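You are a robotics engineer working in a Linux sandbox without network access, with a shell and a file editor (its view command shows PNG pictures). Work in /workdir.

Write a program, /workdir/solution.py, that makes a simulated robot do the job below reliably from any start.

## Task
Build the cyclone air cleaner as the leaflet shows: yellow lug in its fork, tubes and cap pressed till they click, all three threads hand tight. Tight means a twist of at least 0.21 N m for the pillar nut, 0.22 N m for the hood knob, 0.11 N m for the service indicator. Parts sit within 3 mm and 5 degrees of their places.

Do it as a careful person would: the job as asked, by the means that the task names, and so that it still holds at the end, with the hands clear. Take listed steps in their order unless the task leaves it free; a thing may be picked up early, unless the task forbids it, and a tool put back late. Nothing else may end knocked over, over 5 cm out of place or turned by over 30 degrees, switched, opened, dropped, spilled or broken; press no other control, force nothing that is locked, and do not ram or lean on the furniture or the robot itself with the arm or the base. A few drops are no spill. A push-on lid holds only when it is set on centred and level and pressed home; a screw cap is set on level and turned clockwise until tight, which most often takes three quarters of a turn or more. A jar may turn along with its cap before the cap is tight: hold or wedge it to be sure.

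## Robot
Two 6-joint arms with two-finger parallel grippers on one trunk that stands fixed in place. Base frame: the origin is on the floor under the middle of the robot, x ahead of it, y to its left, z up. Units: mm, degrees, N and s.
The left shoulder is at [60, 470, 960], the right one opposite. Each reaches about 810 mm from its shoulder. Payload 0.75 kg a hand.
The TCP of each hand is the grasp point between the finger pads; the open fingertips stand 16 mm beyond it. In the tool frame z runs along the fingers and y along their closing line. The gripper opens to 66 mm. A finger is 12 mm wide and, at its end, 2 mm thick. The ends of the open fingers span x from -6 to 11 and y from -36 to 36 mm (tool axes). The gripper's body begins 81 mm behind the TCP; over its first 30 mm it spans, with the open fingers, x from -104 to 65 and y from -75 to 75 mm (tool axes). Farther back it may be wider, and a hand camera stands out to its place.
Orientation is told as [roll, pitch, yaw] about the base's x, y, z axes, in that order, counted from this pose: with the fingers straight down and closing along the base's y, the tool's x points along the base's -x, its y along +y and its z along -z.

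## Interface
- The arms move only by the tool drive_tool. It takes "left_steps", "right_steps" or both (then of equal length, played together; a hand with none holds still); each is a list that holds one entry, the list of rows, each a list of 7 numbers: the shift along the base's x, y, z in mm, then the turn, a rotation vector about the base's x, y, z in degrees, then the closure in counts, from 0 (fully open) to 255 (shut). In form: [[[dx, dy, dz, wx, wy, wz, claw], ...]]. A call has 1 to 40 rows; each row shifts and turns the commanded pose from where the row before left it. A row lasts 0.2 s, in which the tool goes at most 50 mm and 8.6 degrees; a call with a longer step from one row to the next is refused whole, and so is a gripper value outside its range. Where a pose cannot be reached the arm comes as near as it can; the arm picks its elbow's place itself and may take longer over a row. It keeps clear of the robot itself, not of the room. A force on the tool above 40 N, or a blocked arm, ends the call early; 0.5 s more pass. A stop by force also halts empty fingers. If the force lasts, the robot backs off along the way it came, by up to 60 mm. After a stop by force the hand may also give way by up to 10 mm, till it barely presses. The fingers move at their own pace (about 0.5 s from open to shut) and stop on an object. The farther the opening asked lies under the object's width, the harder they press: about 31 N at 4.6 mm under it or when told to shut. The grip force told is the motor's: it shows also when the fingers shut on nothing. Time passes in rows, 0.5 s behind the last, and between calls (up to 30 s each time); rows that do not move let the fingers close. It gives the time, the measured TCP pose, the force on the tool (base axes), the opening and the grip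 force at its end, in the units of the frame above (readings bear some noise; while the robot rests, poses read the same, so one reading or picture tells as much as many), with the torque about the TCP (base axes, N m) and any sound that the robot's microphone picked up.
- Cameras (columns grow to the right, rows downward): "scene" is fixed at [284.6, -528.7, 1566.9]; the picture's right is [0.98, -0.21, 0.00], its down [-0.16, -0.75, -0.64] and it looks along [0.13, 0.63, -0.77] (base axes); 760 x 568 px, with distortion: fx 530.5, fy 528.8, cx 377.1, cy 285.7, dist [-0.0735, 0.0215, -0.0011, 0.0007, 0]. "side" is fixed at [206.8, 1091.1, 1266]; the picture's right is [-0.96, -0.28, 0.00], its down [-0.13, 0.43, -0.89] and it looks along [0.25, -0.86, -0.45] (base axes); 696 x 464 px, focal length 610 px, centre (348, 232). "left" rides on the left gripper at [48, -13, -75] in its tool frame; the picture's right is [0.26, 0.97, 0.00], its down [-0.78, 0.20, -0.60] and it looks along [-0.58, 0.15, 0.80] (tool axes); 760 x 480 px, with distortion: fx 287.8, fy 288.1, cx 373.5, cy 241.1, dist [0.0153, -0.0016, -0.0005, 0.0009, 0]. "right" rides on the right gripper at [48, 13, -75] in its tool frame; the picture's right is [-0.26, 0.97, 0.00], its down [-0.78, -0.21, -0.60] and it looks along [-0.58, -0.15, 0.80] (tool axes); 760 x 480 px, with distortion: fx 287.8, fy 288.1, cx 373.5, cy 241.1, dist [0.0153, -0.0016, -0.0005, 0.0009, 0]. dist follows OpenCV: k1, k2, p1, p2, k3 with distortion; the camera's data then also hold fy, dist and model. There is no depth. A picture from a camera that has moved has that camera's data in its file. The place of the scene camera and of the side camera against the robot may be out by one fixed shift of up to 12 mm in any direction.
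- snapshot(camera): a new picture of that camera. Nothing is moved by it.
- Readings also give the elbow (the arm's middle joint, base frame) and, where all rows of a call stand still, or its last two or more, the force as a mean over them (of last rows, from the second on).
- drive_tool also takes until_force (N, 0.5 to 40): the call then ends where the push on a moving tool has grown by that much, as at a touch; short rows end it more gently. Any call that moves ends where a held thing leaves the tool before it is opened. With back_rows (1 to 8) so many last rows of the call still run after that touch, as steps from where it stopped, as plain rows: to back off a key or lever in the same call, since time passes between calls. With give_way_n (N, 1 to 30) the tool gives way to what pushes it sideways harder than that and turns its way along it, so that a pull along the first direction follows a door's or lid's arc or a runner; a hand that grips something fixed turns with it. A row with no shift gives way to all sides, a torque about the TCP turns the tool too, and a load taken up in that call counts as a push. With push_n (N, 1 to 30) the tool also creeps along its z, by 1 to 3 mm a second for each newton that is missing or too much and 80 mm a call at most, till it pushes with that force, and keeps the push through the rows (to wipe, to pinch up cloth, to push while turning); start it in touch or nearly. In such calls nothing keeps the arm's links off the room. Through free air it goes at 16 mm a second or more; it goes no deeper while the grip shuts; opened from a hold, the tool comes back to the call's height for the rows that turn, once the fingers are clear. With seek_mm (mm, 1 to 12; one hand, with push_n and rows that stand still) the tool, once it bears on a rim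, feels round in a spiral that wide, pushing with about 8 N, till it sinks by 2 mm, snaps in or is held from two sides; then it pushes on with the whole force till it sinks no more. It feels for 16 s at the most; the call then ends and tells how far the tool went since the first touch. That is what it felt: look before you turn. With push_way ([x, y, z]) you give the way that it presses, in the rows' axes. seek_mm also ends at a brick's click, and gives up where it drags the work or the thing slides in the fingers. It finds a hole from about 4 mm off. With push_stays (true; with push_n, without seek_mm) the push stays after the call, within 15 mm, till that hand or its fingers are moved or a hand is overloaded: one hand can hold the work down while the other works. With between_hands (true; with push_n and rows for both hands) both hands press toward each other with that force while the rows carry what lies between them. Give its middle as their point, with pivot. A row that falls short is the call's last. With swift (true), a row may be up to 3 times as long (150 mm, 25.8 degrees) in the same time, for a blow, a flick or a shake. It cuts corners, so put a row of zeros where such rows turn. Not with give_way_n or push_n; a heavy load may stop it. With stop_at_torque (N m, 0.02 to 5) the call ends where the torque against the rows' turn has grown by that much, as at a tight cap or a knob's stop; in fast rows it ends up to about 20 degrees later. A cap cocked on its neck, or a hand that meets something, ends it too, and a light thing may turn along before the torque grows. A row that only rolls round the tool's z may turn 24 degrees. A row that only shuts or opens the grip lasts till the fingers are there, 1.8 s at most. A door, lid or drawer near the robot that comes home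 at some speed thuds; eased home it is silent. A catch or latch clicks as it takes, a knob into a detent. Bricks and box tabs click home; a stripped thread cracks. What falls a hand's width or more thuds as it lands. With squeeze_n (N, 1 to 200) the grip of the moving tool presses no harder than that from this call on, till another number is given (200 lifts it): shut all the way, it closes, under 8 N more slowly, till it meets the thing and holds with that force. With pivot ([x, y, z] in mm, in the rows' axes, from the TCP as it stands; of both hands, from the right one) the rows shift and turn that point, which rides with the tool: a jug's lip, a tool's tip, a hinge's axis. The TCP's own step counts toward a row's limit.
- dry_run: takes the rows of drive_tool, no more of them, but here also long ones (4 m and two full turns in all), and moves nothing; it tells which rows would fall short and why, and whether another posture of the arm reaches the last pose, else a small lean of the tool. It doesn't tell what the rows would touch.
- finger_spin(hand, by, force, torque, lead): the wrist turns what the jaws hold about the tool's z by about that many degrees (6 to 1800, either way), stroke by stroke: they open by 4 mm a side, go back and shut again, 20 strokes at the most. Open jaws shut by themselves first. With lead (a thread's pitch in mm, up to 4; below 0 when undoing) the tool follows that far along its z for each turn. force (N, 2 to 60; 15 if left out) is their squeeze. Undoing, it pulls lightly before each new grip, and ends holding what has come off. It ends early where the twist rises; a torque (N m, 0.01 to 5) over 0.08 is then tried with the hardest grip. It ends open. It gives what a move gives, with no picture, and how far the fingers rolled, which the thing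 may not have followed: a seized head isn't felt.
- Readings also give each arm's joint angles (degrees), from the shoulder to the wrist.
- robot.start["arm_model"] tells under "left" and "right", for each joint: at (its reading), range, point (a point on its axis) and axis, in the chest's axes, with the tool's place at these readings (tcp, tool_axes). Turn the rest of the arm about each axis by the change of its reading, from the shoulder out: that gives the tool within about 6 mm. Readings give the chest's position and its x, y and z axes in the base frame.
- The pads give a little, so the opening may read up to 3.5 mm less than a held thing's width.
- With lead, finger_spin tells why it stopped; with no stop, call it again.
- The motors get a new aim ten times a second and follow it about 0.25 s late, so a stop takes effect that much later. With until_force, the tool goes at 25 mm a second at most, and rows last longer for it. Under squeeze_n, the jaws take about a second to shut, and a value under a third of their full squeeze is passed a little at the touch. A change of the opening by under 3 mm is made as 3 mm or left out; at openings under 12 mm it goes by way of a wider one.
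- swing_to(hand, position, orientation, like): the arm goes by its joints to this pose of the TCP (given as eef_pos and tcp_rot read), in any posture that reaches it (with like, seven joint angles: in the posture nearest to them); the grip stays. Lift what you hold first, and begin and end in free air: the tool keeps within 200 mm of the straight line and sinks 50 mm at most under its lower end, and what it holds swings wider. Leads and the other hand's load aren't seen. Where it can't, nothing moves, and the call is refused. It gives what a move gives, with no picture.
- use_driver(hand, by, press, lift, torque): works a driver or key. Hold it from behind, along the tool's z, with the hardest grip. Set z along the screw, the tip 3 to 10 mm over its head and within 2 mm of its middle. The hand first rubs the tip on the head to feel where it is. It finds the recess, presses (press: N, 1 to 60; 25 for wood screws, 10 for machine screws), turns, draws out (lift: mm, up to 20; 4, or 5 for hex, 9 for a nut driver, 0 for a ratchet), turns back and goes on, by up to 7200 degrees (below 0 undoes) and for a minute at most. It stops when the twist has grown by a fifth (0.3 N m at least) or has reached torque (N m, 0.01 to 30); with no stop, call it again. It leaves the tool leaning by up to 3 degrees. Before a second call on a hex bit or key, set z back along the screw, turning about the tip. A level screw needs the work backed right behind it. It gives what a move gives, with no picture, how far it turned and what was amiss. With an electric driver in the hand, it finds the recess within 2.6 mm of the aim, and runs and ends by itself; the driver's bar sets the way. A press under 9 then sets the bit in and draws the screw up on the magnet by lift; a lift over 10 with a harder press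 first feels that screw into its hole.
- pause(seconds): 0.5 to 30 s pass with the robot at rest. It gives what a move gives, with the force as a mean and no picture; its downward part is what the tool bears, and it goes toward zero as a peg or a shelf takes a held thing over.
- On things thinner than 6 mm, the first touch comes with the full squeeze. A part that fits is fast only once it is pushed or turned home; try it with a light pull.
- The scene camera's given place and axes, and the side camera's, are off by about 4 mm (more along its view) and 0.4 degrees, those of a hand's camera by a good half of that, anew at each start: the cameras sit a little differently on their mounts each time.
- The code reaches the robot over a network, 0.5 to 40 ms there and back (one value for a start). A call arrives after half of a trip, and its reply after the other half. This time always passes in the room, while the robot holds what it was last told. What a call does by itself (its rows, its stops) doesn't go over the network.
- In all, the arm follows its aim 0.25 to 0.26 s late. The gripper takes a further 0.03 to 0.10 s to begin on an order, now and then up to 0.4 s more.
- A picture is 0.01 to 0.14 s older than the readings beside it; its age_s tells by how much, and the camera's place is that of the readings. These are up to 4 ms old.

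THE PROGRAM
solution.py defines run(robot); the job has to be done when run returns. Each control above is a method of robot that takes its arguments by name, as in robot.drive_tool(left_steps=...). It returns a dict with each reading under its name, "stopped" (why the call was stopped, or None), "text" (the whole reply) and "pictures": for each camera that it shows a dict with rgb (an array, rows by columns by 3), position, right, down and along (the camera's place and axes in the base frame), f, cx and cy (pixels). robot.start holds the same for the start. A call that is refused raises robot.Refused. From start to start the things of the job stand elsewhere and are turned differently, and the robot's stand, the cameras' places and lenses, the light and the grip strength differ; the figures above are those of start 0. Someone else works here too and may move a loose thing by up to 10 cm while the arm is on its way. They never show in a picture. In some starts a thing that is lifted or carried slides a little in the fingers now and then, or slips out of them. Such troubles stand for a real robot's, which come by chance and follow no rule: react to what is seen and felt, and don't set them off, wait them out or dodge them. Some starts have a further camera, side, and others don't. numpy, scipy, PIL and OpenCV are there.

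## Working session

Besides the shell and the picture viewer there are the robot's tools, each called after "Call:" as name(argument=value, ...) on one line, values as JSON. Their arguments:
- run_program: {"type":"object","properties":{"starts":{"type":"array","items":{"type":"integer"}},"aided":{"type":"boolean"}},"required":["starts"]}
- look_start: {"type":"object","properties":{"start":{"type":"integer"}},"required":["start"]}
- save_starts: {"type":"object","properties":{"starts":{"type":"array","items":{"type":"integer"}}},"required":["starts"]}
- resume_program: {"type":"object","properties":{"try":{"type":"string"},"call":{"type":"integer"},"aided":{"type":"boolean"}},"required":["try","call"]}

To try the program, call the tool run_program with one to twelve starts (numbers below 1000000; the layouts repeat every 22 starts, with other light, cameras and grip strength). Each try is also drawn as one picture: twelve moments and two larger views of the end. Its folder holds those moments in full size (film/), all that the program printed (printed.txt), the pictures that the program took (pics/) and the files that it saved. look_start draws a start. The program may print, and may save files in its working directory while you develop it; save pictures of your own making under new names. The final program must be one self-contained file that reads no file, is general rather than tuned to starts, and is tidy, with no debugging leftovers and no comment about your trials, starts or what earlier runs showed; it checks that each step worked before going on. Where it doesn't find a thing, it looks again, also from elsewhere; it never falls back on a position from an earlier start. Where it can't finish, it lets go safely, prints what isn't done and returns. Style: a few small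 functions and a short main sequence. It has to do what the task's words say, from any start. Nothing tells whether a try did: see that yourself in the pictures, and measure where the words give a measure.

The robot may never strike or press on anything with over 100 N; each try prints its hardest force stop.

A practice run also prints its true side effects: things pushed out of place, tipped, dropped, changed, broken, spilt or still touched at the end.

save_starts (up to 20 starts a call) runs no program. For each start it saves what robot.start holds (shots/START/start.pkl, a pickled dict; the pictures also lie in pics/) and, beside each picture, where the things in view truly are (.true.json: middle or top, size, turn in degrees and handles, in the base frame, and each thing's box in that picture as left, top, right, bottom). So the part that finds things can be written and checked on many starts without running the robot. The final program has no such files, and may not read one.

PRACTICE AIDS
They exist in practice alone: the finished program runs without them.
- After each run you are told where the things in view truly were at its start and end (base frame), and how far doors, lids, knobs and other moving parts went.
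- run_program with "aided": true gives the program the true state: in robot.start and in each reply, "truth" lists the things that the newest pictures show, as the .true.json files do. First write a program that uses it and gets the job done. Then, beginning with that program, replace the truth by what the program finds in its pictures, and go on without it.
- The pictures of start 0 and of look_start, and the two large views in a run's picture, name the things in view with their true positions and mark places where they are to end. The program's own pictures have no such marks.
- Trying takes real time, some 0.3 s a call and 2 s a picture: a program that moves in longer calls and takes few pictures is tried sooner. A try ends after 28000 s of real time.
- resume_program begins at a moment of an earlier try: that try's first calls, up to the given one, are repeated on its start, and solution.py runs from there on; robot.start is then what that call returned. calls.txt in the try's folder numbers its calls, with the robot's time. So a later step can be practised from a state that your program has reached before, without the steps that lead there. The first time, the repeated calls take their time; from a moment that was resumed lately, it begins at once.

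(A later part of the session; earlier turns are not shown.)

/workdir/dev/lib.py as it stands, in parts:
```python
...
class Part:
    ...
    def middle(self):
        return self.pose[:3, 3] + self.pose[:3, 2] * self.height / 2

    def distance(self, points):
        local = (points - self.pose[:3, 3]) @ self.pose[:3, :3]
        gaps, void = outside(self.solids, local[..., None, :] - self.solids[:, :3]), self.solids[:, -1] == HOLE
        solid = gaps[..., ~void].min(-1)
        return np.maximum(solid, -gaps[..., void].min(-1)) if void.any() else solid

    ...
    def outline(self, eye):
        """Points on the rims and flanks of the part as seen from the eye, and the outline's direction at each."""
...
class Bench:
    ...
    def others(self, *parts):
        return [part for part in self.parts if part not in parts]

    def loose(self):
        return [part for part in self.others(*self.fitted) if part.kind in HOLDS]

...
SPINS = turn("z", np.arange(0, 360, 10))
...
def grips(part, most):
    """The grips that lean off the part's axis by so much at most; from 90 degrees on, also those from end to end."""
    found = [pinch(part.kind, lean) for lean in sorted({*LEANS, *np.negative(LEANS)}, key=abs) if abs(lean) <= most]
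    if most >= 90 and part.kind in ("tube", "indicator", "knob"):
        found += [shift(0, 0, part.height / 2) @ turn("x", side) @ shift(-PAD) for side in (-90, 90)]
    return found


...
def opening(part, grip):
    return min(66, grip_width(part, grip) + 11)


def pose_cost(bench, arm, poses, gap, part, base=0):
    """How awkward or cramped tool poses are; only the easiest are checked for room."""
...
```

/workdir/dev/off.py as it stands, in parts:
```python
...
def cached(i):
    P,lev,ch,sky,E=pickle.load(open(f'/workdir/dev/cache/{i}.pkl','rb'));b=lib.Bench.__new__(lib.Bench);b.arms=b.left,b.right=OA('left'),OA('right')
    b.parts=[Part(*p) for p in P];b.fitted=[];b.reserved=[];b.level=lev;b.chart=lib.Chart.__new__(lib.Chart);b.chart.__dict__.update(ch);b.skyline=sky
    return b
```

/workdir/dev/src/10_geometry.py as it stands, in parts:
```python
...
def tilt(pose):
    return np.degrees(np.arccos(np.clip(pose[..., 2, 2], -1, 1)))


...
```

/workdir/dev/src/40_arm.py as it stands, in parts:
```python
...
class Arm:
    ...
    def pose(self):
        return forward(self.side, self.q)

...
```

```bash
cd /workdir/dev; cat src/80_job.py; cat t_plan.py off.py dbg.py mk.py par.sh top.py
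```

```text
# ---------------------------------------------------------------- fitting the parts

@dataclass
class Thread:
    """Its length, its pitch, the twist that counts as tight (N m), and for how many readings it must stand still."""
    length: float
    pitch: float
    tight: float
    lasting: int = 3


@dataclass
class Step:
    """A part's seat, the height over it from which it is lowered, and how far the hand may lean meanwhile."""
    kind: str
    at: tuple
    above: float
    lean: float
    base: str = "canister"
    clicks: bool = False
    thread: Thread = None

    def seat(self, bench):
        base = bench.part(self.base).pose
        return shift(base[:3, 3]) @ turn("z", bearing(base[:, 0])) @ shift(self.at)


STEPS = [Step("cap", (110.5, 0, 50.5), 16, 45, clicks=True),
         Step("indicator", (-112.5, 0, 40), 12, 90, thread=Thread(4, 1, 0.11)),
         Step("safety element", (0, 0, 7.5), 108, 30),
         Step("main element", (0, 0, 7.5), 108, 30),
         Step("washer", (0, 0, 92), 22, 45),
         Step("nut", (0, 0, 105), 10, 0, thread=Thread(8.5, 1.5, 0.21, 12)),
         Step("head", (0, 0, 78), 132, 30),
         *(Step("tube", (*at, 36), 18, 90, "head", clicks=True) for at in TUBE_HOLES),
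         Step("hood", (0, 0, 155), 55, 30),
         Step("knob", (0, 0, 198.3), 12, 0, thread=Thread(7, 1.25, 0.22))]
# Where to try a part that catches on something: shifts in x and y, and a turn.
SEEK = [(0, 0, 0), (0, 0, 2.5), (1.5, 0, -2.5), (-1.5, 0, 5), (0, 1.5, -5), (0, -1.5, 0),
        (2, 2, 2.5), (-2, -2, -2.5), (-2, 2, 7.5), (2, -2, -7.5), (3.5, 0, 0), (-3.5, 0, 0), (0, 3.5, 0), (0, -3.5, 0)]


def lower(arm, goal, above):
    """Lower the held part until something bears it; returns its height over the goal."""
    arm.settle(shift(above * UP) @ goal @ inv(arm.grasp))
    for wanted in np.arange(above - 4, -13, -4):
        went = arm.glide(shift(wanted * UP) @ goal @ inv(arm.grasp), 4)
        height = (arm.pose @ arm.grasp - goal)[2, 3]
        if not went or (arm.force[2] > 6.5 and height > wanted + 1.5) or (wanted < -2 and height > wanted + 3):
            break
    note('  lowered', between(goal, arm.pose @ arm.grasp), 'wanted %.0f' % wanted, arm.force, arm.gap)  # DEV
    if height < -5:
        raise Trouble(f"the {arm.held.kind} missed its seat")
    return height


def press_home(arm):
    """Press down harder and harder; tells whether it clicked."""
    height = arm.pose[2, 3]
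    for force in range(14, 57, 6):
        if "snap" in arm.heard or arm.force[2] > 31 or arm.pose[2, 3] < height - 5:
            break
        arm.press(force)
    note('  pressed', force, arm.force, '%.1f' % (arm.pose[2, 3] - height), arm.heard)  # DEV
    arm.swing(arm.q)
    return "snap" in arm.heard


def poke(bench, part):
    """Press a part home with the tips of the shut fingers; tells whether it clicked."""
    arm = bench.left
    poses = shift(part.pose[:3, 3] + part.height * UP) @ SPINS @ DOWN @ shift(-PAD[0], 0, -FINGER[0, 0])
    pose = poses[pose_cost(bench, arm, poses, 0, part).argmin()]
    arm.grip(0)
    bench.travel(arm, shift(30 * UP) @ pose)
    arm.settle(shift(6 * UP) @ pose)
    for depth in (3, 7, 11):
        if arm.force[2] < 5:
            arm.glide(shift(-depth * UP) @ pose, 3)
    clicked = press_home(arm)
    arm.glide(shift(40 * UP) @ pose, 10)
    arm.grip(66)
    return clicked


def catches(arm):
    """Give the held part a first turn, and tell by a light pull whether its thread has caught."""
    arm.roll(min(arm.q[5] + 160, 240))
    height = arm.pose[2, 3]
    arm.press(-14)
    caught = arm.pose[2, 3] < height + 2.5
    note('  catch %.1f' % (arm.pose[2, 3] - height), arm.force)  # DEV
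    arm.swing(arm.q)
    return caught


def insert(bench, step, goal):
    """Carry the held part to its seat and set it in; where it catches on something, try a little to the side."""
    arm, base, above = bench.left, bench.part(step.base), step.above
    goal = inv(step.seat(bench)) @ goal
    bench.follow(base, [bring(bench, arm, shift(above * UP) @ step.seat(bench) @ goal)], 0.42)
    for x, y, yaw in SEEK:
        height = lower(arm, shift(x, y, 0) @ step.seat(bench) @ goal @ turn("z", yaw), above)
        if height < 3.5 and (not step.thread or step.lean or catches(arm)):
            return
        above = min(height + 6, step.above + 10)
        arm.glide(shift(6 * UP) @ arm.pose)
        check_hand(bench, arm, arm.look())
    raise Trouble(f"the {step.kind} does not go in")


def regrip(bench, part):
    """Wind the wrist back over a part on its thread, look where exactly it is, and grip it."""
    arm, grip = bench.left, pinch(part.kind, 0)
    grip = SPINS[abs(inverse(arm.side, part.pose @ SPINS @ grip)[0][:, 5] - 155).argmin()] @ grip
    arm.grip(opening(part, grip) + 4)
    if norm(arm.pose[:3, 3] - (part.pose @ grip)[:3, 3]) > 15:
        bench.travel(arm, shift(45 * UP) @ part.pose @ grip)
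    arm.swing(inverse(arm.side, shift(7 * UP) @ part.pose @ grip)[0])
    if not bench.follow(part, [arm.look()], 0.2):
        raise Trouble(f"the {part.kind} is not under the hand")
    arm.settle(part.pose @ grip, 1.3, 10)
    arm.grip(0, squeeze_n=200)
    if abs(arm.gap - grip_width(part, grip)) > 6:
        raise Trouble(f"the {part.kind} is not between the fingers")


def screw(bench, part, step):
    """Turn a part clockwise, stroke by stroke, until it stands still under more than the twist that is asked for."""
    arm, thread, twists = bench.left, step.thread, []
    for _ in range(22):
        regrip(bench, part)
        stroke = []
        while arm.q[5] > -140 and sum(twist > 0.14 for twist in stroke) < 3 and arm.roll(24):
            stroke.append(arm.twist)
        note('  stroke', *['%d' % (100 * t) for t in stroke], arm.force, arm.gap, arm.heard, true(part.kind, part.middle))  # DEV
        twists = (twists + stroke)[-thread.lasting:]
        part.pose[2, 3] = max(part.pose[2, 3] - thread.pitch * len(stroke) / 15, step.seat(bench)[2, 3] - thread.length)
        if len(twists) == thread.lasting and np.quantile(twists, 0.15) > 0.11 and max(twists) > thread.tight + 0.1:
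            return draw_back(arm, HOLDS[part.kind].width + 15)
    raise Trouble(f"the {part.kind} does not get tight")


def is_seated(bench, part, step):
    """Look at the canister, and tell whether the part sits in its place."""
    believed, part.pose = part.pose, step.seat(bench)
    views = bench.look_at(part, 2, 180 + part.size, bench.left)
    bench.follow(bench.part("canister"), views, 0.25)
    spread = (4, 4, 1, 0.3, 0.3, 4)
    seen = fit(Part(part.kind, step.seat(bench)), views, bench.others(part), spread, reaches=(5, 3, 2, 1))
    off = between(step.seat(bench), seen.pose)
    note('SEATED?', tell(seen), off, true(part.kind, seen.middle))  # DEV
    seated = seen.quality > 0.25 and norm(off[:2]) < 4 and off[2] < 4
    part.pose = moved(step.seat(bench), off * [1, 1, 0, 0, 0, 1]) if seated else believed
    return seated


def place(bench, step):
    """Fetch a part and set it in, until it is seen in its place."""
    arm = bench.left
    for _ in range(5):
        part, goal = fetch(bench, step)
        arm.heard = ""
        try:
            insert(bench, step, goal)
            if step.clicks:
                press_home(arm)
            let_go(arm)
        except Trouble as trouble:
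            print(f"Trying again: {trouble}.")
            if arm.held:
                put_aside(bench, arm)
        if is_seated(bench, part, step):
            return part
    raise Trouble(f"the {step.kind} does not stay in its place")


def fasten(bench, part, step):
    """See to it that a part in its place has clicked, or is screwed tight."""
    arm = bench.left
    for _ in range(3):
        try:
            if step.thread:
                screw(bench, part, step)
            if not step.clicks or "snap" in arm.heard or poke(bench, part):
                return
        except Trouble as trouble:
            print(f"Trying again: {trouble}.")
            draw_back(arm, 66)
        if not is_seated(bench, part, step):
            break
    raise Trouble(f"the {step.kind} is not fast")


def run(robot):
    bench, steps = Bench(robot), list(STEPS)
    try:
        bench.survey()
        pull_closer(bench)
        while steps:
            part = place(bench, steps[0])
            bench.fitted.append(part)
            fasten(bench, part, steps[0])
            steps.pop(0)
        print("The air cleaner is built.")
    except Trouble as trouble:
        print(f"Stopped: {trouble}. Not done: {', '.join(step.kind for step in steps)}.")
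    for arm in bench.arms:
        with suppress(Trouble):
            if arm.held:
                put_aside(bench, arm)
            bench.travel(arm, forward(arm.side, arm.home))
"""plan the whole job offline with perfect execution"""
from off import *
import time
OA.quiet=True;V='-v' in sys.argv;OUT=[]
lib.note=(lambda *a:print(*a)) if V else (lambda *a:None)
def trav(b,arm,pose):
    try: b.travel(arm,pose)
    except lib.Trouble as e: OUT.append('!NOWAY');arm.read=lib.inverse(arm.side,pose)[0]
    q=arm.q
    if ((q<lib.JOINT_LOW-5)|(q>lib.JOINT_HIGH+6)).any(): OUT.append('!LIM%s'%q.round())
def take(b,p,m):
    a=m.arm;trav(b,a,a.backed_off(p.pose@m.grip,35+p.radius));a.read=lib.inverse(a.side,p.pose@m.grip)[0];a.held=p;a.grasp=inv(m.grip);a.gap=lib.grip_width(p,m.grip);a.read=a.raised(a.q,50);return True
def down(b,a,g,above=10):
    trav(b,a,lib.forward(a.side,a.raised(lib.inverse(a.side,shift(0,0,above)@g@inv(a.grasp))[0],25)));a.held.pose=g;a.read=lib.inverse(a.side,a.backed_off(g@inv(a.grasp),50))[0];a.held=None;a.gap=66
def park(b,p,m):
    OUT.append('(%s%s%d%s)'%(p.kind[:3],m.arm.name[0].upper(),m.cost,'_' if tilt(m.goal)>45 else ''));take(b,p,m);down(b,m.arm,m.goal)
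    if V: print('   park',p.kind,m.arm.name,p.middle,tilt(m.grip@lib.DOWN))
def pull(b,s,e):
    C=b.part('canister');trav(b,b.left,b.left.backed_off(s,55));OUT.append('PULL%d/%d'%(norm((e-s)[:3,3]),tilt(s@lib.DOWN)));r=b.hand_room(np.array([s,e]),26,C)
    if r.min()<3: OUT.append('!ROOM%d'%r.min())
    C.pose=e@inv(s)@C.pose;b.left.read=lib.inverse(-1,b.left.backed_off(e,50))[0]
lib.take,lib.park,lib.pull=take,park,pull
for i in [int(a) for a in sys.argv[1:] if a!='-v']:
    b=cached(i);OUT.clear();t0=time.time();b.search=lambda p:OUT.append('?'+p.kind[:3])
    for p in b.parts:
        if p.kind in('tube','nut') and min(norm(p.middle-t['c']) for t in tru(i) if t['kind']==p.kind)>40: b.parts.remove(p)
    try: lib.pull_closer(b)
    except lib.Trouble as e: OUT.append('!!'+str(e))
    for s in lib.STEPS:
        if not [p for p in b.loose() if p.kind==s.kind]: continue
        try:
            fm=lib.fitting_move;C=[];lib.fitting_move=lambda *a:(C.append(m:=fm(*a)),m)[1]
            p,g=lib.fetch(b,s);down(b,b.left,g,s.above);OUT.append('%s%d'%(s.kind[:3],[m.cost for m in C if m.goal is g][0]))
        except lib.Trouble as e: OUT.append('!!'+str(e));p=[p for p in b.loose() if p.kind==s.kind][0];p.pose=s.seat(b)
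        lib.fitting_move=fm;b.fitted.append(p)
    print(i,*[k+('x%d'%n if (n:=len(list(g)))>1 else '') for k,g in lib.itertools.groupby(o.replace("the ",'').replace(" can't be picked up",'') for o in OUT if not(o[:3].isalpha() and o[3:].isdigit() and int(o[3:])<7))],flush=True)
"""offline robot: swings are perfect"""
from rv import *
class OA(lib.Arm):
    quiet=False
    def __init__(s,n='left'):
        s.name=n;s.side=1 if n=='right' else -1;s.error=np.zeros(12);s.gain=np.ones(3);s.held=None;s.grasp=None;s.gap=66;s.load=0
        s.home=lib.inverse(s.side,lib.outward(s.side,(270,-520*s.side,1080)))[0];s.read=s.home
    def swing(s,q):
        if not s.quiet: print('swing',s.name,q,lib.forward(s.side,q)[:3,3])
        s.read=q-s.offset
def bench(run,call):
    L=load(run);b=lib.Bench.__new__(lib.Bench);b.arms=b.left,b.right=OA(),OA();st=pickle.loads(L['states'][max(k for k in L['states'] if k<=call)])
    b.parts=[Part(p['kind'],p['pose'],p['quality']) for p in st['parts']];b.fitted=[b.parts[i] for i in st['fitted']];b.level=st['level'];b.reserved=[]
    for a,d in zip(b.arms,st['arms']): a.__dict__.update(d);a.held=None if d['held'] is None else b.parts[d['held']]
    b.chart=lib.Chart.__new__(lib.Chart);b.chart.__dict__.update(L['base']['chart']);b.skyline=L['base']['skyline'];return b
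def cached(i):
    P,lev,ch,sky,E=pickle.load(open(f'/workdir/dev/cache/{i}.pkl','rb'));b=lib.Bench.__new__(lib.Bench);b.arms=b.left,b.right=OA('left'),OA('right')
    b.parts=[Part(*p) for p in P];b.fitted=[];b.reserved=[];b.level=lev;b.chart=lib.Chart.__new__(lib.Chart);b.chart.__dict__.update(ch);b.skyline=sky
    return b


# ---- development aids (not part of the final program)
import pickle, time, traceback
np.set_printoptions(precision=1, suppress=True, linewidth=200)
VIEWS = []; TRUTH = {}
NAMES = {'cleaner canister':'canister','cyclone head':'head','hood knob':'knob','pillar nut':'nut','rain hood':'hood','sealing washer':'washer','service indicator':'indicator','swirl tube':'tube','transit cap':'cap'}
_log = open('trace.txt', 'w', buffering=1)
TEXTS = open('texts.txt', 'w', buffering=1)
def note(*a): print(*a, file=_log)
class Spy:
    STD = ('eef_pos','tcp_rot','wrist_force','moment','finger_gap','grasp_force','joint angles','elbow','mean force','z of')
    def __init__(s, robot): s.r = robot; s.start = robot.start; s.Refused = robot.Refused; s.n = CALL0; s.bench = None
    def __getattr__(s, name):
        def call(**k):
            if s.bench and name == 'swing_to' and hasattr(s.bench, 'skyline'): STATES[s.n] = state(s.bench)
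            s.n += 1
            try: r = getattr(s.r, name)(**k)
            except s.Refused as e: note('#%d' % s.n, name, 'REFUSED', e); raise
            if name == 'snapshot':
                s.truth = r.get('truth'); return r
            h = k.get('hand') or ('left' if 'left_steps' in k else 'right' if 'right_steps' in k else None)
            ex = {a: b for a, b in r.items() if b is not None and not a.endswith(s.STD) and a not in ('text','time','pictures','truth','chest position','chest axes')}
            if h or ex:
                h = h or 'left'; o = {a: b for a, b in k.items() if not a.endswith('steps') and a not in ('hand','position','orientation','like')}
                rows = np.array(k.get(h + '_steps', [[[0] * 7]])[0])
                note('   #%d %.0fs %s %s' % (s.n, r['time'], name[:5], h[0]), *([len(rows), rows[:, :3].sum(0)] if name == 'drive_tool' else []), 'p', np.array(r[h + '_eef_pos']), 'F', np.array(r.get(h + '_mean force', r[h + '_wrist_force'])).round(), 'Mz', r[h + '_moment'][2], 'gap', r[h + '_finger_gap'], o or '', ex or '')
            if ex or name == 'finger_spin': TEXTS.write('#%d %s\n\n' % (s.n, r['text']))
            return r
        return call
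STATES = {}; CALL0 = 0
def state(b):
    return pickle.dumps(dict(arms=[{k: v for k, v in a.__dict__.items() if k not in ('robot', 'reply', 'held')} | {'held': b.parts.index(a.held) if a.held else None} for a in b.arms],
        parts=[p.__dict__ for p in b.parts], fitted=[b.parts.index(p) for p in b.fitted], level=b.level))
def restore(b, st, base, live=True):
    st = pickle.loads(st); b.parts = [Part(p['kind'], p['pose']) for p in st['parts']]
    for p, d in zip(b.parts, st['parts']): p.__dict__.update(d)
    b.fitted = [b.parts[i] for i in st['fitted']]; b.level = st['level']
    for a, d in zip(b.arms, st['arms']):
        a.__dict__.update(d); a.held = None if d['held'] is None else b.parts[d['held']]
    b.chart = Chart.__new__(Chart); b.chart.__dict__.update(base['chart']); b.chart.views = []; b.skyline = base['skyline']
_vi = View.__init__
def _view(self, arm, picture):
    _vi(self, arm, picture); self.n = len(VIEWS)
    VIEWS.append(dict(name=arm.name, read=arm.read, gap=arm.gap, error=arm.error, call=arm.robot.n, truth=arm.robot.truth, state=state(arm.robot.bench) if hasattr(arm.robot.bench, 'skyline') else None,
        pic=dict(picture, rgb=cv2.imencode('.jpg', picture['rgb'], [cv2.IMWRITE_JPEG_QUALITY, 97, cv2.IMWRITE_JPEG_SAMPLING_FACTOR, cv2.IMWRITE_JPEG_SAMPLING_FACTOR_444])[1])))
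    note('   #%d view %d' % (arm.robot.n, self.n))
View.__init__ = _view
def true(kind, near=None):
    T = [t for t in VIEWS[-1]['truth'] or [] if NAMES.get(t['name'], t['name']) == kind]
    if T:
        t = min(T, key=lambda t: norm(np.array(t['centre']) - (0 if near is None else near))); return 'TRUE %s %s yaw %s tilt %s' % (kind, t['centre'], t['yaw'], t['tilt']) + ''.join(' %s=%s' % kv for kv in t.items() if kv[0] not in ('name','centre','size','yaw','tilt','foot_top_z','box'))
    return ''
def tell(p): return '%s %s tilt %.1f yaw %.1f q %.2f' % (p.kind, p.middle, tilt(p.pose), bearing(p.pose[:, 0]), p.quality)
def dump(b):
    base = dict(chart={k: v for k, v in b.chart.__dict__.items() if k in ('level', 'low', 'cells', 'bare', 'bench')}, skyline=b.skyline) if hasattr(b, 'skyline') else None
    pickle.dump(dict(views=VIEWS, states=STATES, base=base), open('log.pkl', 'wb'))
RESUME = None
def start(robot):
    global CALL0
    if RESUME:
        import base64, zlib
        CALL0, st, base = pickle.loads(zlib.decompress(base64.b64decode(RESUME)))
    spy = Spy(robot); b = spy.bench = Bench(spy)
    if RESUME: restore(b, st, base)
    else:
        b.survey(); note('level %.1f' % b.level, *[a.error for a in b.arms])
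        for p in b.parts: note(tell(p))
    return b
def run(robot):
    b = start(robot)
    try: main(b)
    except Exception: note(traceback.format_exc()); print(traceback.format_exc()[-600:])
    dump(b)
"""mk.py main.py [run call]: dev build, optionally with the state to resume from"""
import sys,glob,pickle,zlib,base64
src=''.join(open(f).read() for f in sorted(glob.glob('/workdir/dev/src/*.py')))
open('/workdir/dev/lib.py','w').write(src+'\ndef note(*a): print(*a)\ndef tell(p): return "%s %s tilt %.1f q %.2f"%(p.kind,p.middle,tilt(p.pose),p.quality)\ndef true(*a): return ""\n')
s=src+open('/workdir/dev/dbg.py').read()+'\n'+open('/workdir/dev/'+sys.argv[1]).read()
if len(sys.argv)>2:
    L=pickle.load(open(glob.glob(f'/workdir/runs/{sys.argv[2]}*/log.pkl')[0],'rb'));c=max(k for k in L['states'] if k<=int(sys.argv[3]));print('resume at call',c)
    s+='\nRESUME = %r\n'%base64.b64encode(zlib.compress(pickle.dumps((c,L['states'][c],L['base']))))
open('/workdir/solution.py','w').write(s)
#!/bin/bash
# par.sh script.py : run over the 22 layouts on two cores
export OMP_NUM_THREADS=1 OPENBLAS_NUM_THREADS=1; cd /workdir/dev
python $1 $(seq 0 10) > /tmp/o1 2>&1 & python $1 $(seq 11 21) > /tmp/o2 2>&1; wait; cat /tmp/o1 /tmp/o2
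"""top.py N ... : plan views of cached benches"""
from off import *
PAL=np.array([(70,130,100),(230,230,220),(50,50,50),(220,40,30),(240,200,0),(50,100,230),(220,200,140),(160,160,160),(150,130,60),(90,90,90),(180,150,40)],np.uint8)
def top(b,s=1.6):
    X,Y=np.mgrid[800:260:-s,720:-460:-s];P=np.c_[X.ravel(),Y.ravel(),np.full(X.size,1100)]
    d,c=lib.cast(b.parts,P,-lib.UP);im=PAL[c];on=b.chart.on_bench(P);im[(c==0)&~on]=20
    sk=lib.sample(b.skyline,((P[:,:2]-b.chart.low)/3)[:,::-1]);im[(c==0)&(sk>0)]=(120,80,120)
    for p in b.parts:
        if p.kind=='rack': im[(lib.cast([p],P,-lib.UP)[0]==d)&(c==1)]=(170,180,200)
    for sd in(-1,1): im[abs(norm(P[:,:2]-lib.shoulder(sd)[:2],axis=1)-590)<s/2]=(255,255,0)
    return im.reshape(*X.shape,3)
if __name__=='__main__': sheet([lab(top(cached(int(i))),i,1) for i in sys.argv[1:]],2)
```

```bash
cd /workdir/dev; export OMP_NUM_THREADS=1 OPENBLAS_NUM_THREADS=1; cat rv.py ed.py t_find.py tr.sh; cat /tmp/o1 /tmp/o2 | cut -c1-330
```

```text
"""rv.py run n[:kind[:half]] ... : show logged views (whole, or zoomed on a part with its believed outline)"""
from sv import *
def load(run):
    return pickle.load(open(glob.glob(f'/workdir/runs/{run}*/log.pkl' if '_' not in run else f'/workdir/runs/{run.replace("_","_start")}/log.pkl')[0],'rb'))
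def get(L,n):
    r=L['views'][n];a=FA(r['name']);a.read=r['read'];a.gap=r['gap'];a.error=r['error']
    st=r['state'] or next(x['state'] for x in L['views'] if x['state']);st=pickle.loads(st);d=st['arms'][r['name']=='right'];a.gain=d['gain'];a.error=d['error']
    v=lib.View(a,dict(r['pic'],rgb=cv2.imdecode(r['pic']['rgb'],1)));P=[Part(p['kind'],p['pose'],p['quality']) for p in st['parts']]
    v.held=None
    if d['held'] is not None: v.held=P[d['held']];v.held.pose=v.tool@d['grasp']
    v.truth=r['truth'];v.level=st['level'];return v,P
if __name__=='__main__':
    L=load(sys.argv[1]);ims=[]
    for a in sys.argv[2:]:
        n,*k=a.split(':');v,P=get(L,int(n))
        if not k: ims.append(lab(v.rgb.copy(),a));continue
        p=min([p for p in P if p.kind.startswith(k[0].rstrip('-'))],key=lambda p:norm(p.middle-apply(v.tool,[0,0,30])[0]));h=float(k[1]) if k[1:] else p.size*1.5
        ims.append(lab(zoom(v,p.middle,h) if k[0].endswith('-') else show(p,v,[o for o in P if o is not p],h),a))
    if any(i.shape!=ims[0].shape for i in ims): ims=[cv2.resize(i,(570,360)) if i.shape[1]>500 else cv2.copyMakeBorder(cv2.resize(i,(360,360)),0,0,0,210,0) for i in ims]
    sheet(ims,min(len(ims),2 if ims[0].shape[1]>500 else 3))
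def sub(f,*prs):
    import glob
    f=(glob.glob('/workdir/dev/src/'+f+'*')+[f])[0];s=open(f).read()
    for a,b in zip(prs[::2],prs[1::2]):
        if isinstance(a,tuple):
            assert s.count(a[0])==1,(f,a[0],s.count(a[0]));i=s.index(a[0]);j=s.index(a[1],i) if a[1] else len(s);s=s[:i]+b+s[j:]
        else:
            assert s.count(a)==1,(f,a,s.count(a));s=s.replace(a,b)
    open(f,'w').write(s)
from off import *
import time
LOG=[];lib.note=lambda *a:LOG.append(a)
for i in map(int,sys.argv[1:]):
    A,V,_=views(i,False);T=tru(i);t0=time.time();b=lib.Bench.__new__(lib.Bench);b.arms=b.left,b.right=A;b.parts=[];b.fitted=[];b.tour=lambda:V;b.look_at=lambda *a:[]
    lib.matches=lambda V:pickle.load(open(f'/tmp/m{i}.pkl','rb'));b.survey();K=b.parts;lev=b.level
    mid=lambda p:apply(p.pose,[0,{'head':-5,'canister':-3}.get(p.kind,0),p.height/2])[0]
    P=np.array([mid(p) for p in K[1:]]);Q=np.array([min([t['c'] for t in T if t['kind']==p.kind],key=lambda c:norm(c-p.middle)) for p in K[1:]]);g=norm(P-Q,axis=1)<25
    R=lib.Rotation.align_vectors(P[g]-P[g].mean(0),Q[g]-Q[g].mean(0))[0];E=norm(R.apply(Q-Q[g].mean(0))+P[g].mean(0)-P,axis=1);txt=''
    for k in lib.SHAPES:
        f=[p for p in K if p.kind==k]
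        e=[E[K.index(p)-1]*(k!='rack')+sum(abs(lib.wrap(bearing(p.pose[:3,0])-t['yaw']))/2 for t in T if t['kind']==k and k in('head','canister')) for p in f]
        txt+=' %s %d%s'%(k[:3],min([p.quality for p in f]or[0])*100,' ERR%d'%max(e or[99]) if max(e or[99])>3 else '')
    print(i,'%.0fs lev %.1f'%(time.time()-t0,lev),'rms %.1f'%np.sqrt(np.mean(E[g]**2)),txt,len(K),'lug %.1f'%np.diff(np.sort(LOG[-1][1]))[-1],flush=True)
    pickle.dump([(p.kind,p.pose,p.quality) for p in K],open(f'/tmp/parts{i}.pkl','wb'));pickle.dump(([a.error for a in A],lev),open(f'/tmp/cal{i}.pkl','wb'))
    pickle.dump(([(p.kind,p.pose,p.quality) for p in K],lev,{k:v for k,v in b.chart.__dict__.items() if k in('level','low','cells','bare','bench')},b.skyline,[a.error for a in A]),open(f'cache/{i}.pkl','wb'))
#!/bin/bash
# tr.sh run : the trace without routine calls
grep -v '^   #.*gap [0-9.]* *$' /workdir/runs/${1/_/_start}${3-*}/trace.txt | grep -v ' view \|squeeze_n.: [0-9]*} $' | sed 's/  */ /g; s/\[ /[/g; s/\.0\b//g; s/TRUE canister.*//' | cut -c1-${2:-260}
0 (tubL2_) PULL80/0 (capR8) (indR9_) (nutR16_) (nutL9) (tubL3_) (hooL3) (hooL0)x9 !!tube (knoR3)
1 (nutL9_) PULL69/0 (knoR2) (wasR12) (tubR7) ?capx7 !!cap (indL7_) (indL2_) ind9 (nutL7_)x10 !!nut (tubL6_) (tubR9_) (knoL0)x10 !!tube (knoL0)x10 !!tube (knoL0)x10 !!tube (hooR9)
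2 (safL0) PULL149/0 (capR7) (nutL16_) (nutL7_)x9 !!nut (tubR6_) (tubR4_) (hooR4) (knoR1)
3 (safL0) (tubL5_) (tubL3_)x2 PULL140/0 (knoR3) (indR14_) ?capx8 !!cap was8 (nutR15_) (nutR16_)x9 !!nut (tubL6_) (knoL1) ?tubx9 !!tube (knoL0)x10 !!tube (knoL0)x10 !!tube (hooR10)
4 (tubL2_) PULL130/0 (capR3) (indR5_) (nutR13_) (nutL7_)x9 !!nut (tubL7_) (tubR6_) (tubR4_) (hooR3) (knoR8_) (knoL7_) (knoL2)
5 (maiL0) PULL109/0 (capR7) (indR10_) (indL3_) (wasR5) (nutR11_) (nutL7_)x9 !!nut (hooR11) (hooL2) (knoR1) (knoL0)x7 !!tube (knoL0)x10 !!tube
6 (hooL4) (tubL3_) (tubL4_) (tubL2_)x13 (capR5) (indR6_) (tubL2_)x10 !!nut (knoR1) (knoL0)x9 !!tube (knoL0)x10 !!tube
7 (safL1) PULL160/0 (capR6) (knoR3) (knoL0) (tubR5) (tubL0) (hooR10) (tubR6) (tubL0) (tubL3_) (hooL4) (tubL2_) !!indicator (tubR4) (tubR6_) (tubL3_) (tubL0)x7 !!washer (tubL0)x10 !!nut tub8
8 PULL80/0 (capR12) (nutL8_) (tubR7_) (tubL3_) (tubL8) ?indx6 !!indicator (knoR1) ?wasx9 !!washer (nutL7_)x10 !!nut (knoL0)x10 !!tube (knoL0)x10 !!tube (knoL0)x10 !!tube (hooR9)
9 PULL80/0 (capR7) (indR6_) (nutR18_) (nutL7_) (nutL5) (tubL3_) (tubL8_) (tubR9_) (hooR3) (hooL0) (knoR2) (knoL0)x7 !!tube
10 (safL0) (nutL7_) (tubL3_) PULL130/0 (capR3) (indR9_) (indL3_) (wasR9) (nutL7_)x10 !!nut tub7 (knoL2) (tubR3) (hooL3) (tubR7_) (knoL0)x10 !!tube
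11 (safL0) (tubL4_) PULL99/0 (capR5) (indR15_) (indL3_)x9 !!indicator (wasR5) tub7 (hooR10) (hooL4) (tubR10) (knoL1) (tubR4_) (hooL0)x10 !!tube
12 (tubL3_) PULL99/0 (capR11) (indR11_) (nutR4) tub7 (tubR4_) tub8 (knoR1) (knoL0) (tubR4) (knoL0)x10 !!tube (hooR8)
13 (safL0) (tubL3_) PULL150/0 (capR7) (indR9_) ind7 (tubR8) (tubR7_) (nutR18) (nutL1) tub8 (knoL0) (hooR4) (hooL0) (knoL0)x7 !!tube
14 (capR3) (indR8_) ind7 (wasR9) (nutR22_) (nutR16_)x9 !!nut tub7 (tubL4_) (tubR6_) (tubR5_) (knoR1) (tubR8) (hooR8) (hooL2) (knoL0)x8 !!tube
15 (heaL1) (tubL3) PULL209/0 (capR4) (indL4_) (indL3_) (wasR9) (tubR6_) (hooR11) (knoR4) (hooL3) (tubL1) (nutR13) (nutL2) (tubR5_)
16 (safL0) PULL100/0 (capR8) (indR7_) (wasL10) (nutR16_) (nutL8_) (nutL7_)x8 !!nut (tubR8_) tub8 (tubR4) (hooL3) !NOWAY (knoR3)
17 PULL20/0 (knoR2) (capR6) (indR8_) (nutR22_) (nutL9) (knoL0)x10 !!tube (knoL0)x10 !!tube (knoL0)x10 !!tube (knoL0)x10 !!tube (knoL0)x10 !!tube (hooL3)
18 (safL0) (tubL3_) (tubL5_) PULL140/0 (capR3) (tubL2_) (wasR7) (wasL3)x8 !!indicator (nutR11_) (nutL8_)x9 !!nut (tubR3) (tubR4_) (knoR1) (knoL0)x9 !!tube (knoL0)x10 !!hood
19 (tubL4_) PULL89/0 (capR1) (indR4_) (indL3_) ind11 (wasR3) (nutR5) (tubL4_) (knoR1) (knoL0) (tubR6_) (tubR4_) (knoL0)x10 !!tube (hooR10) (hooL4) (knoL0)x8 !!tube
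20 (safL0) PULL59/0 (capR3) (indR10_) (nutL9_) (nutL7) (knoL0)x10 !!tube (knoL0)x10 !!tube (knoL0)x10 !!tube (knoL0)x10 !!tube (knoL0)x10 !!tube (hooR8)
21 PULL70/0 (capR14) (indL4_) (indL2_)x9 !!indicator (wasR10) (nutR8) (tubL6_) (tubL3_) (hooR11) (hooL2) (knoR3) (knoL0)x7 !!tube (tubR4) (tubR7)
```

```bash
cd /workdir/dev; export OMP_NUM_THREADS=1 OPENBLAS_NUM_THREADS=1; python top.py 1 3 7 8 11 18; ls ../shots/1 ../shots/1/pics
```

```text
../shots/1:
pics
start.pkl

../shots/1/pics:
000_left.json
000_left.png
000_left.true.json
000_right.json
000_right.png
000_right.true.json
000_scene.json
000_scene.png
000_scene.true.json
000_side.json
000_side.png
000_side.true.json
```

View /workdir/v/a.png

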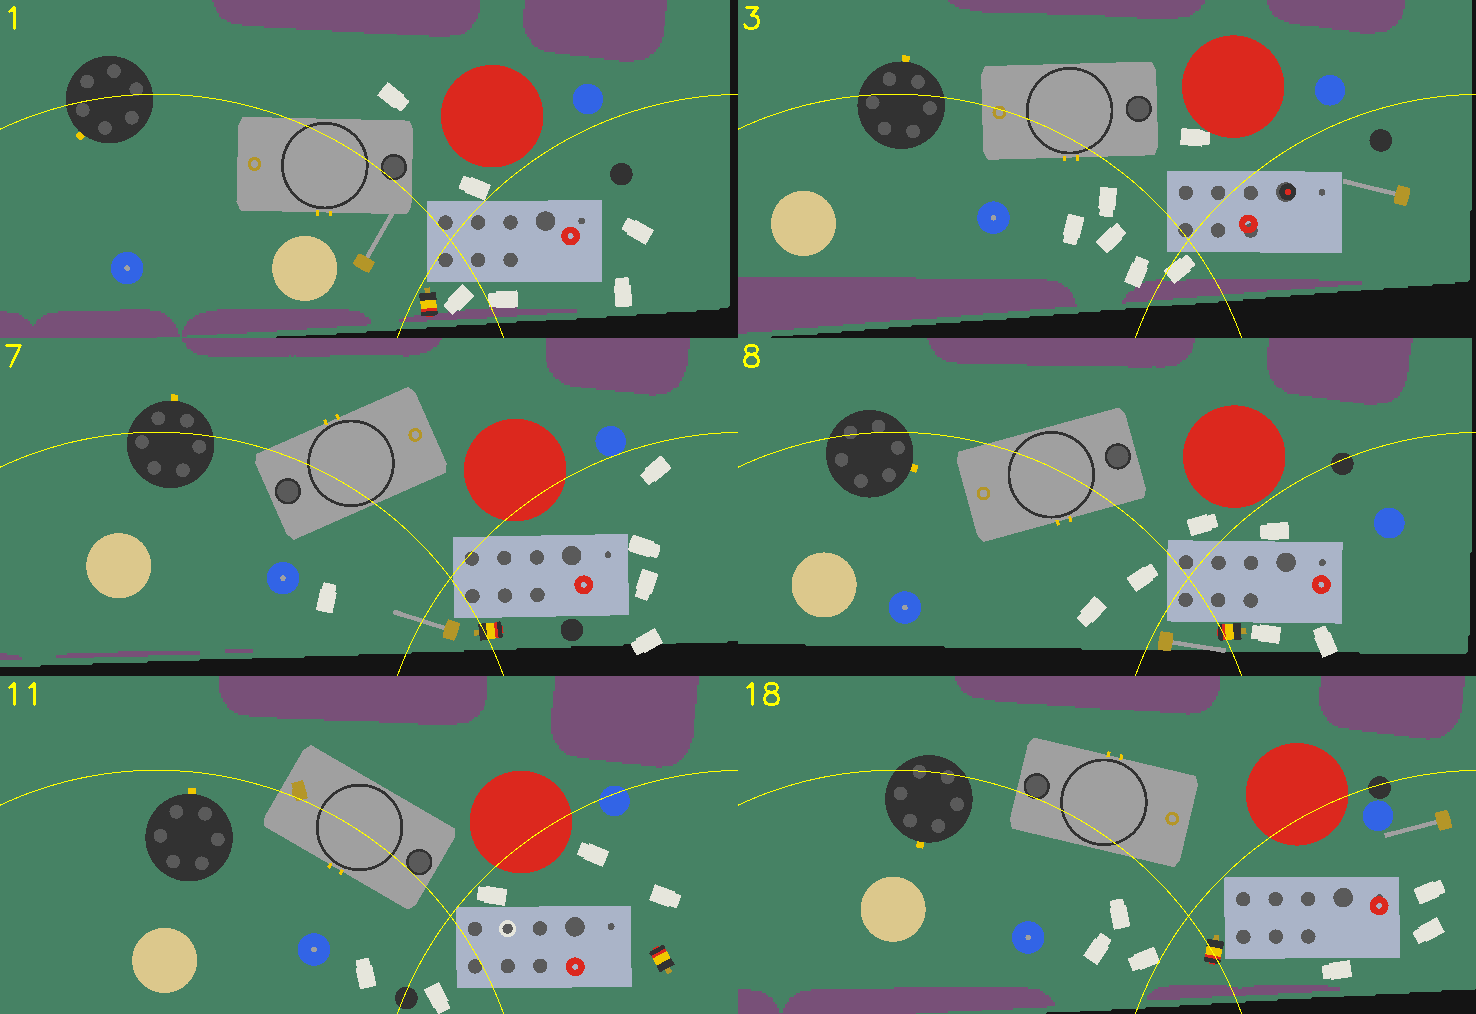

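```bash
cd /workdir/dev; export OMP_NUM_THREADS=1 OPENBLAS_NUM_THREADS=1; cat > t_take.py <<'E'
from off import *
for i in map(int,sys.argv[1:]):
    b=cached(i);out=[]
    for p in b.loose():
        best=[]
        for a in b.arms:
            for g in lib.grips(p,tilt(p.pose)+62):
                c=lib.pose_cost(b,a,p.pose@lib.SPINS@g,lib.opening(p,g),p);best.append((c.min(),a.name[0],abs(g[2,1])>.7,round(float(tilt(g@lib.DOWN)))))
        pts=p.outline(p.middle+[0,0,500])[0];gap,who=min((o.distance(pts).min(),o.kind) for o in b.others(p))
        n=min(x for x in best if not x[2])
        if n[0]>5: out.append('%s(%d,%d) gap %.0f %s: across %.0f%s%d ends %.0f'%(p.kind[:4],*p.middle[:2],gap,who[:4],n[0],n[1],n[3],min([x[0] for x in best if x[2]]or[np.inf])))
    print(i,' | '.join(out),flush=True)
E
time ./par.sh t_take.py
```

```text
/workdir/dev/lib.py:251: RuntimeWarning: divide by zero encountered in scalar divide
  sine = (radius + slope * (eye[2] - z)) / np.hypot(eye[0] - x, eye[1] - y)
0 
1 cap(642,-219) gap 32 hood: across infl0 ends inf | wash(423,-192) gap -1 rack: across 6r10 ends inf | tube(644,90) gap 14 cani: across infl0 ends inf | tube(501,-38) gap 0 rack: across infl0 ends inf | tube(321,-84) gap 14 rack: across infl0 ends 0
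2 nut(339,-134) gap 8 rack: across 9r105 ends inf | tube(600,72) gap 27 hood: across infl0 ends inf
3 cap(656,-226) gap 31 hood: across infl0 ends inf | tube(580,-11) gap 3 hood: across infl0 ends inf | tube(366,81) gap 16 tube: across infl0 ends 3 | tube(371,13) gap 4 rack: across infl0 ends inf
4 
5 tube(657,122) gap 11 cani: across infl0 ends inf | tube(375,7) gap -1 rack: across infl0 ends 2
6 nut(441,57) gap -1 cani: across infl0 ends inf | tube(374,83) gap 2 nut: across infl0 ends 0 | tube(278,-17) gap 6 rack: across infl0 ends 0
7 nut(346,40) gap 4 rack: across 10l75 ends inf | indi(331,-60) gap 6 rack: across infl0 ends 0 | wash(405,-213) gap -2 rack: across infl0 ends inf | tube(869,573) gap 185 head: across infl0 ends inf
8 indi(331,-68) gap 0 rack: across infl0 ends 6 | wash(406,-212) gap -1 rack: across infl0 ends inf | tube(491,-137) gap 2 rack: across infl0 ends 1 | tube(327,-123) gap 3 rack: across infl0 ends inf | tube(503,-22) gap 7 rack: across infl0 ends 1
9 nut(443,-216) gap 1 rack: across 7r90 ends inf | tube(431,59) gap 9 rack: across 6l90 ends 0 | tube(298,55) gap 4 rack: across infl0 ends 0
10 wash(404,-189) gap -1 rack: across 6r10 ends inf | tube(332,-39) gap 1 rack: across infl0 ends 5
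/workdir/dev/lib.py:251: RuntimeWarning: divide by zero encountered in scalar divide
  sine = (radius + slope * (eye[2] - z)) / np.hypot(eye[0] - x, eye[1] - y)
11 tube(449,-66) gap 1 rack: across infl0 ends 1
12 tube(326,-93) gap 0 rack: across infl0 ends inf
13 tube(387,50) gap -2 rack: across infl0 ends 2
14 nut(598,-78) gap 6 hood: across 6r105 ends inf | wash(387,-191) gap -1 rack: across 6r10 ends inf | tube(278,-304) gap 3 rack: across infl0 ends 3
15 
16 
17 nut(287,-98) gap 6 rack: across 7r105 ends inf | tube(658,125) gap 18 cani: across infl0 ends inf | tube(459,-198) gap 5 rack: across infl0 ends 0 | tube(304,60) gap -1 rack: across infl0 ends 2
18 indi(362,-41) gap 1 rack: across infl0 ends 1 | tube(329,-237) gap 3 rack: across infl0 ends 1
19 tube(614,-42) gap 15 hood: across infl0 ends inf | tube(502,-92) gap 7 knob: across infl0 ends 2
20 tube(456,9) gap 6 rack: across infl0 ends 1 | tube(461,-66) gap 6 rack: across infl0 ends 2
21 wash(400,-182) gap -1 rack: across 6r10 ends inf | tube(685,99) gap 42 cani: across infl0 ends inf | tube(877,606) gap 233 head: across infl0 ends inf
real	0m24.054s
user	0m42.323s
sys	0m0.234s
```

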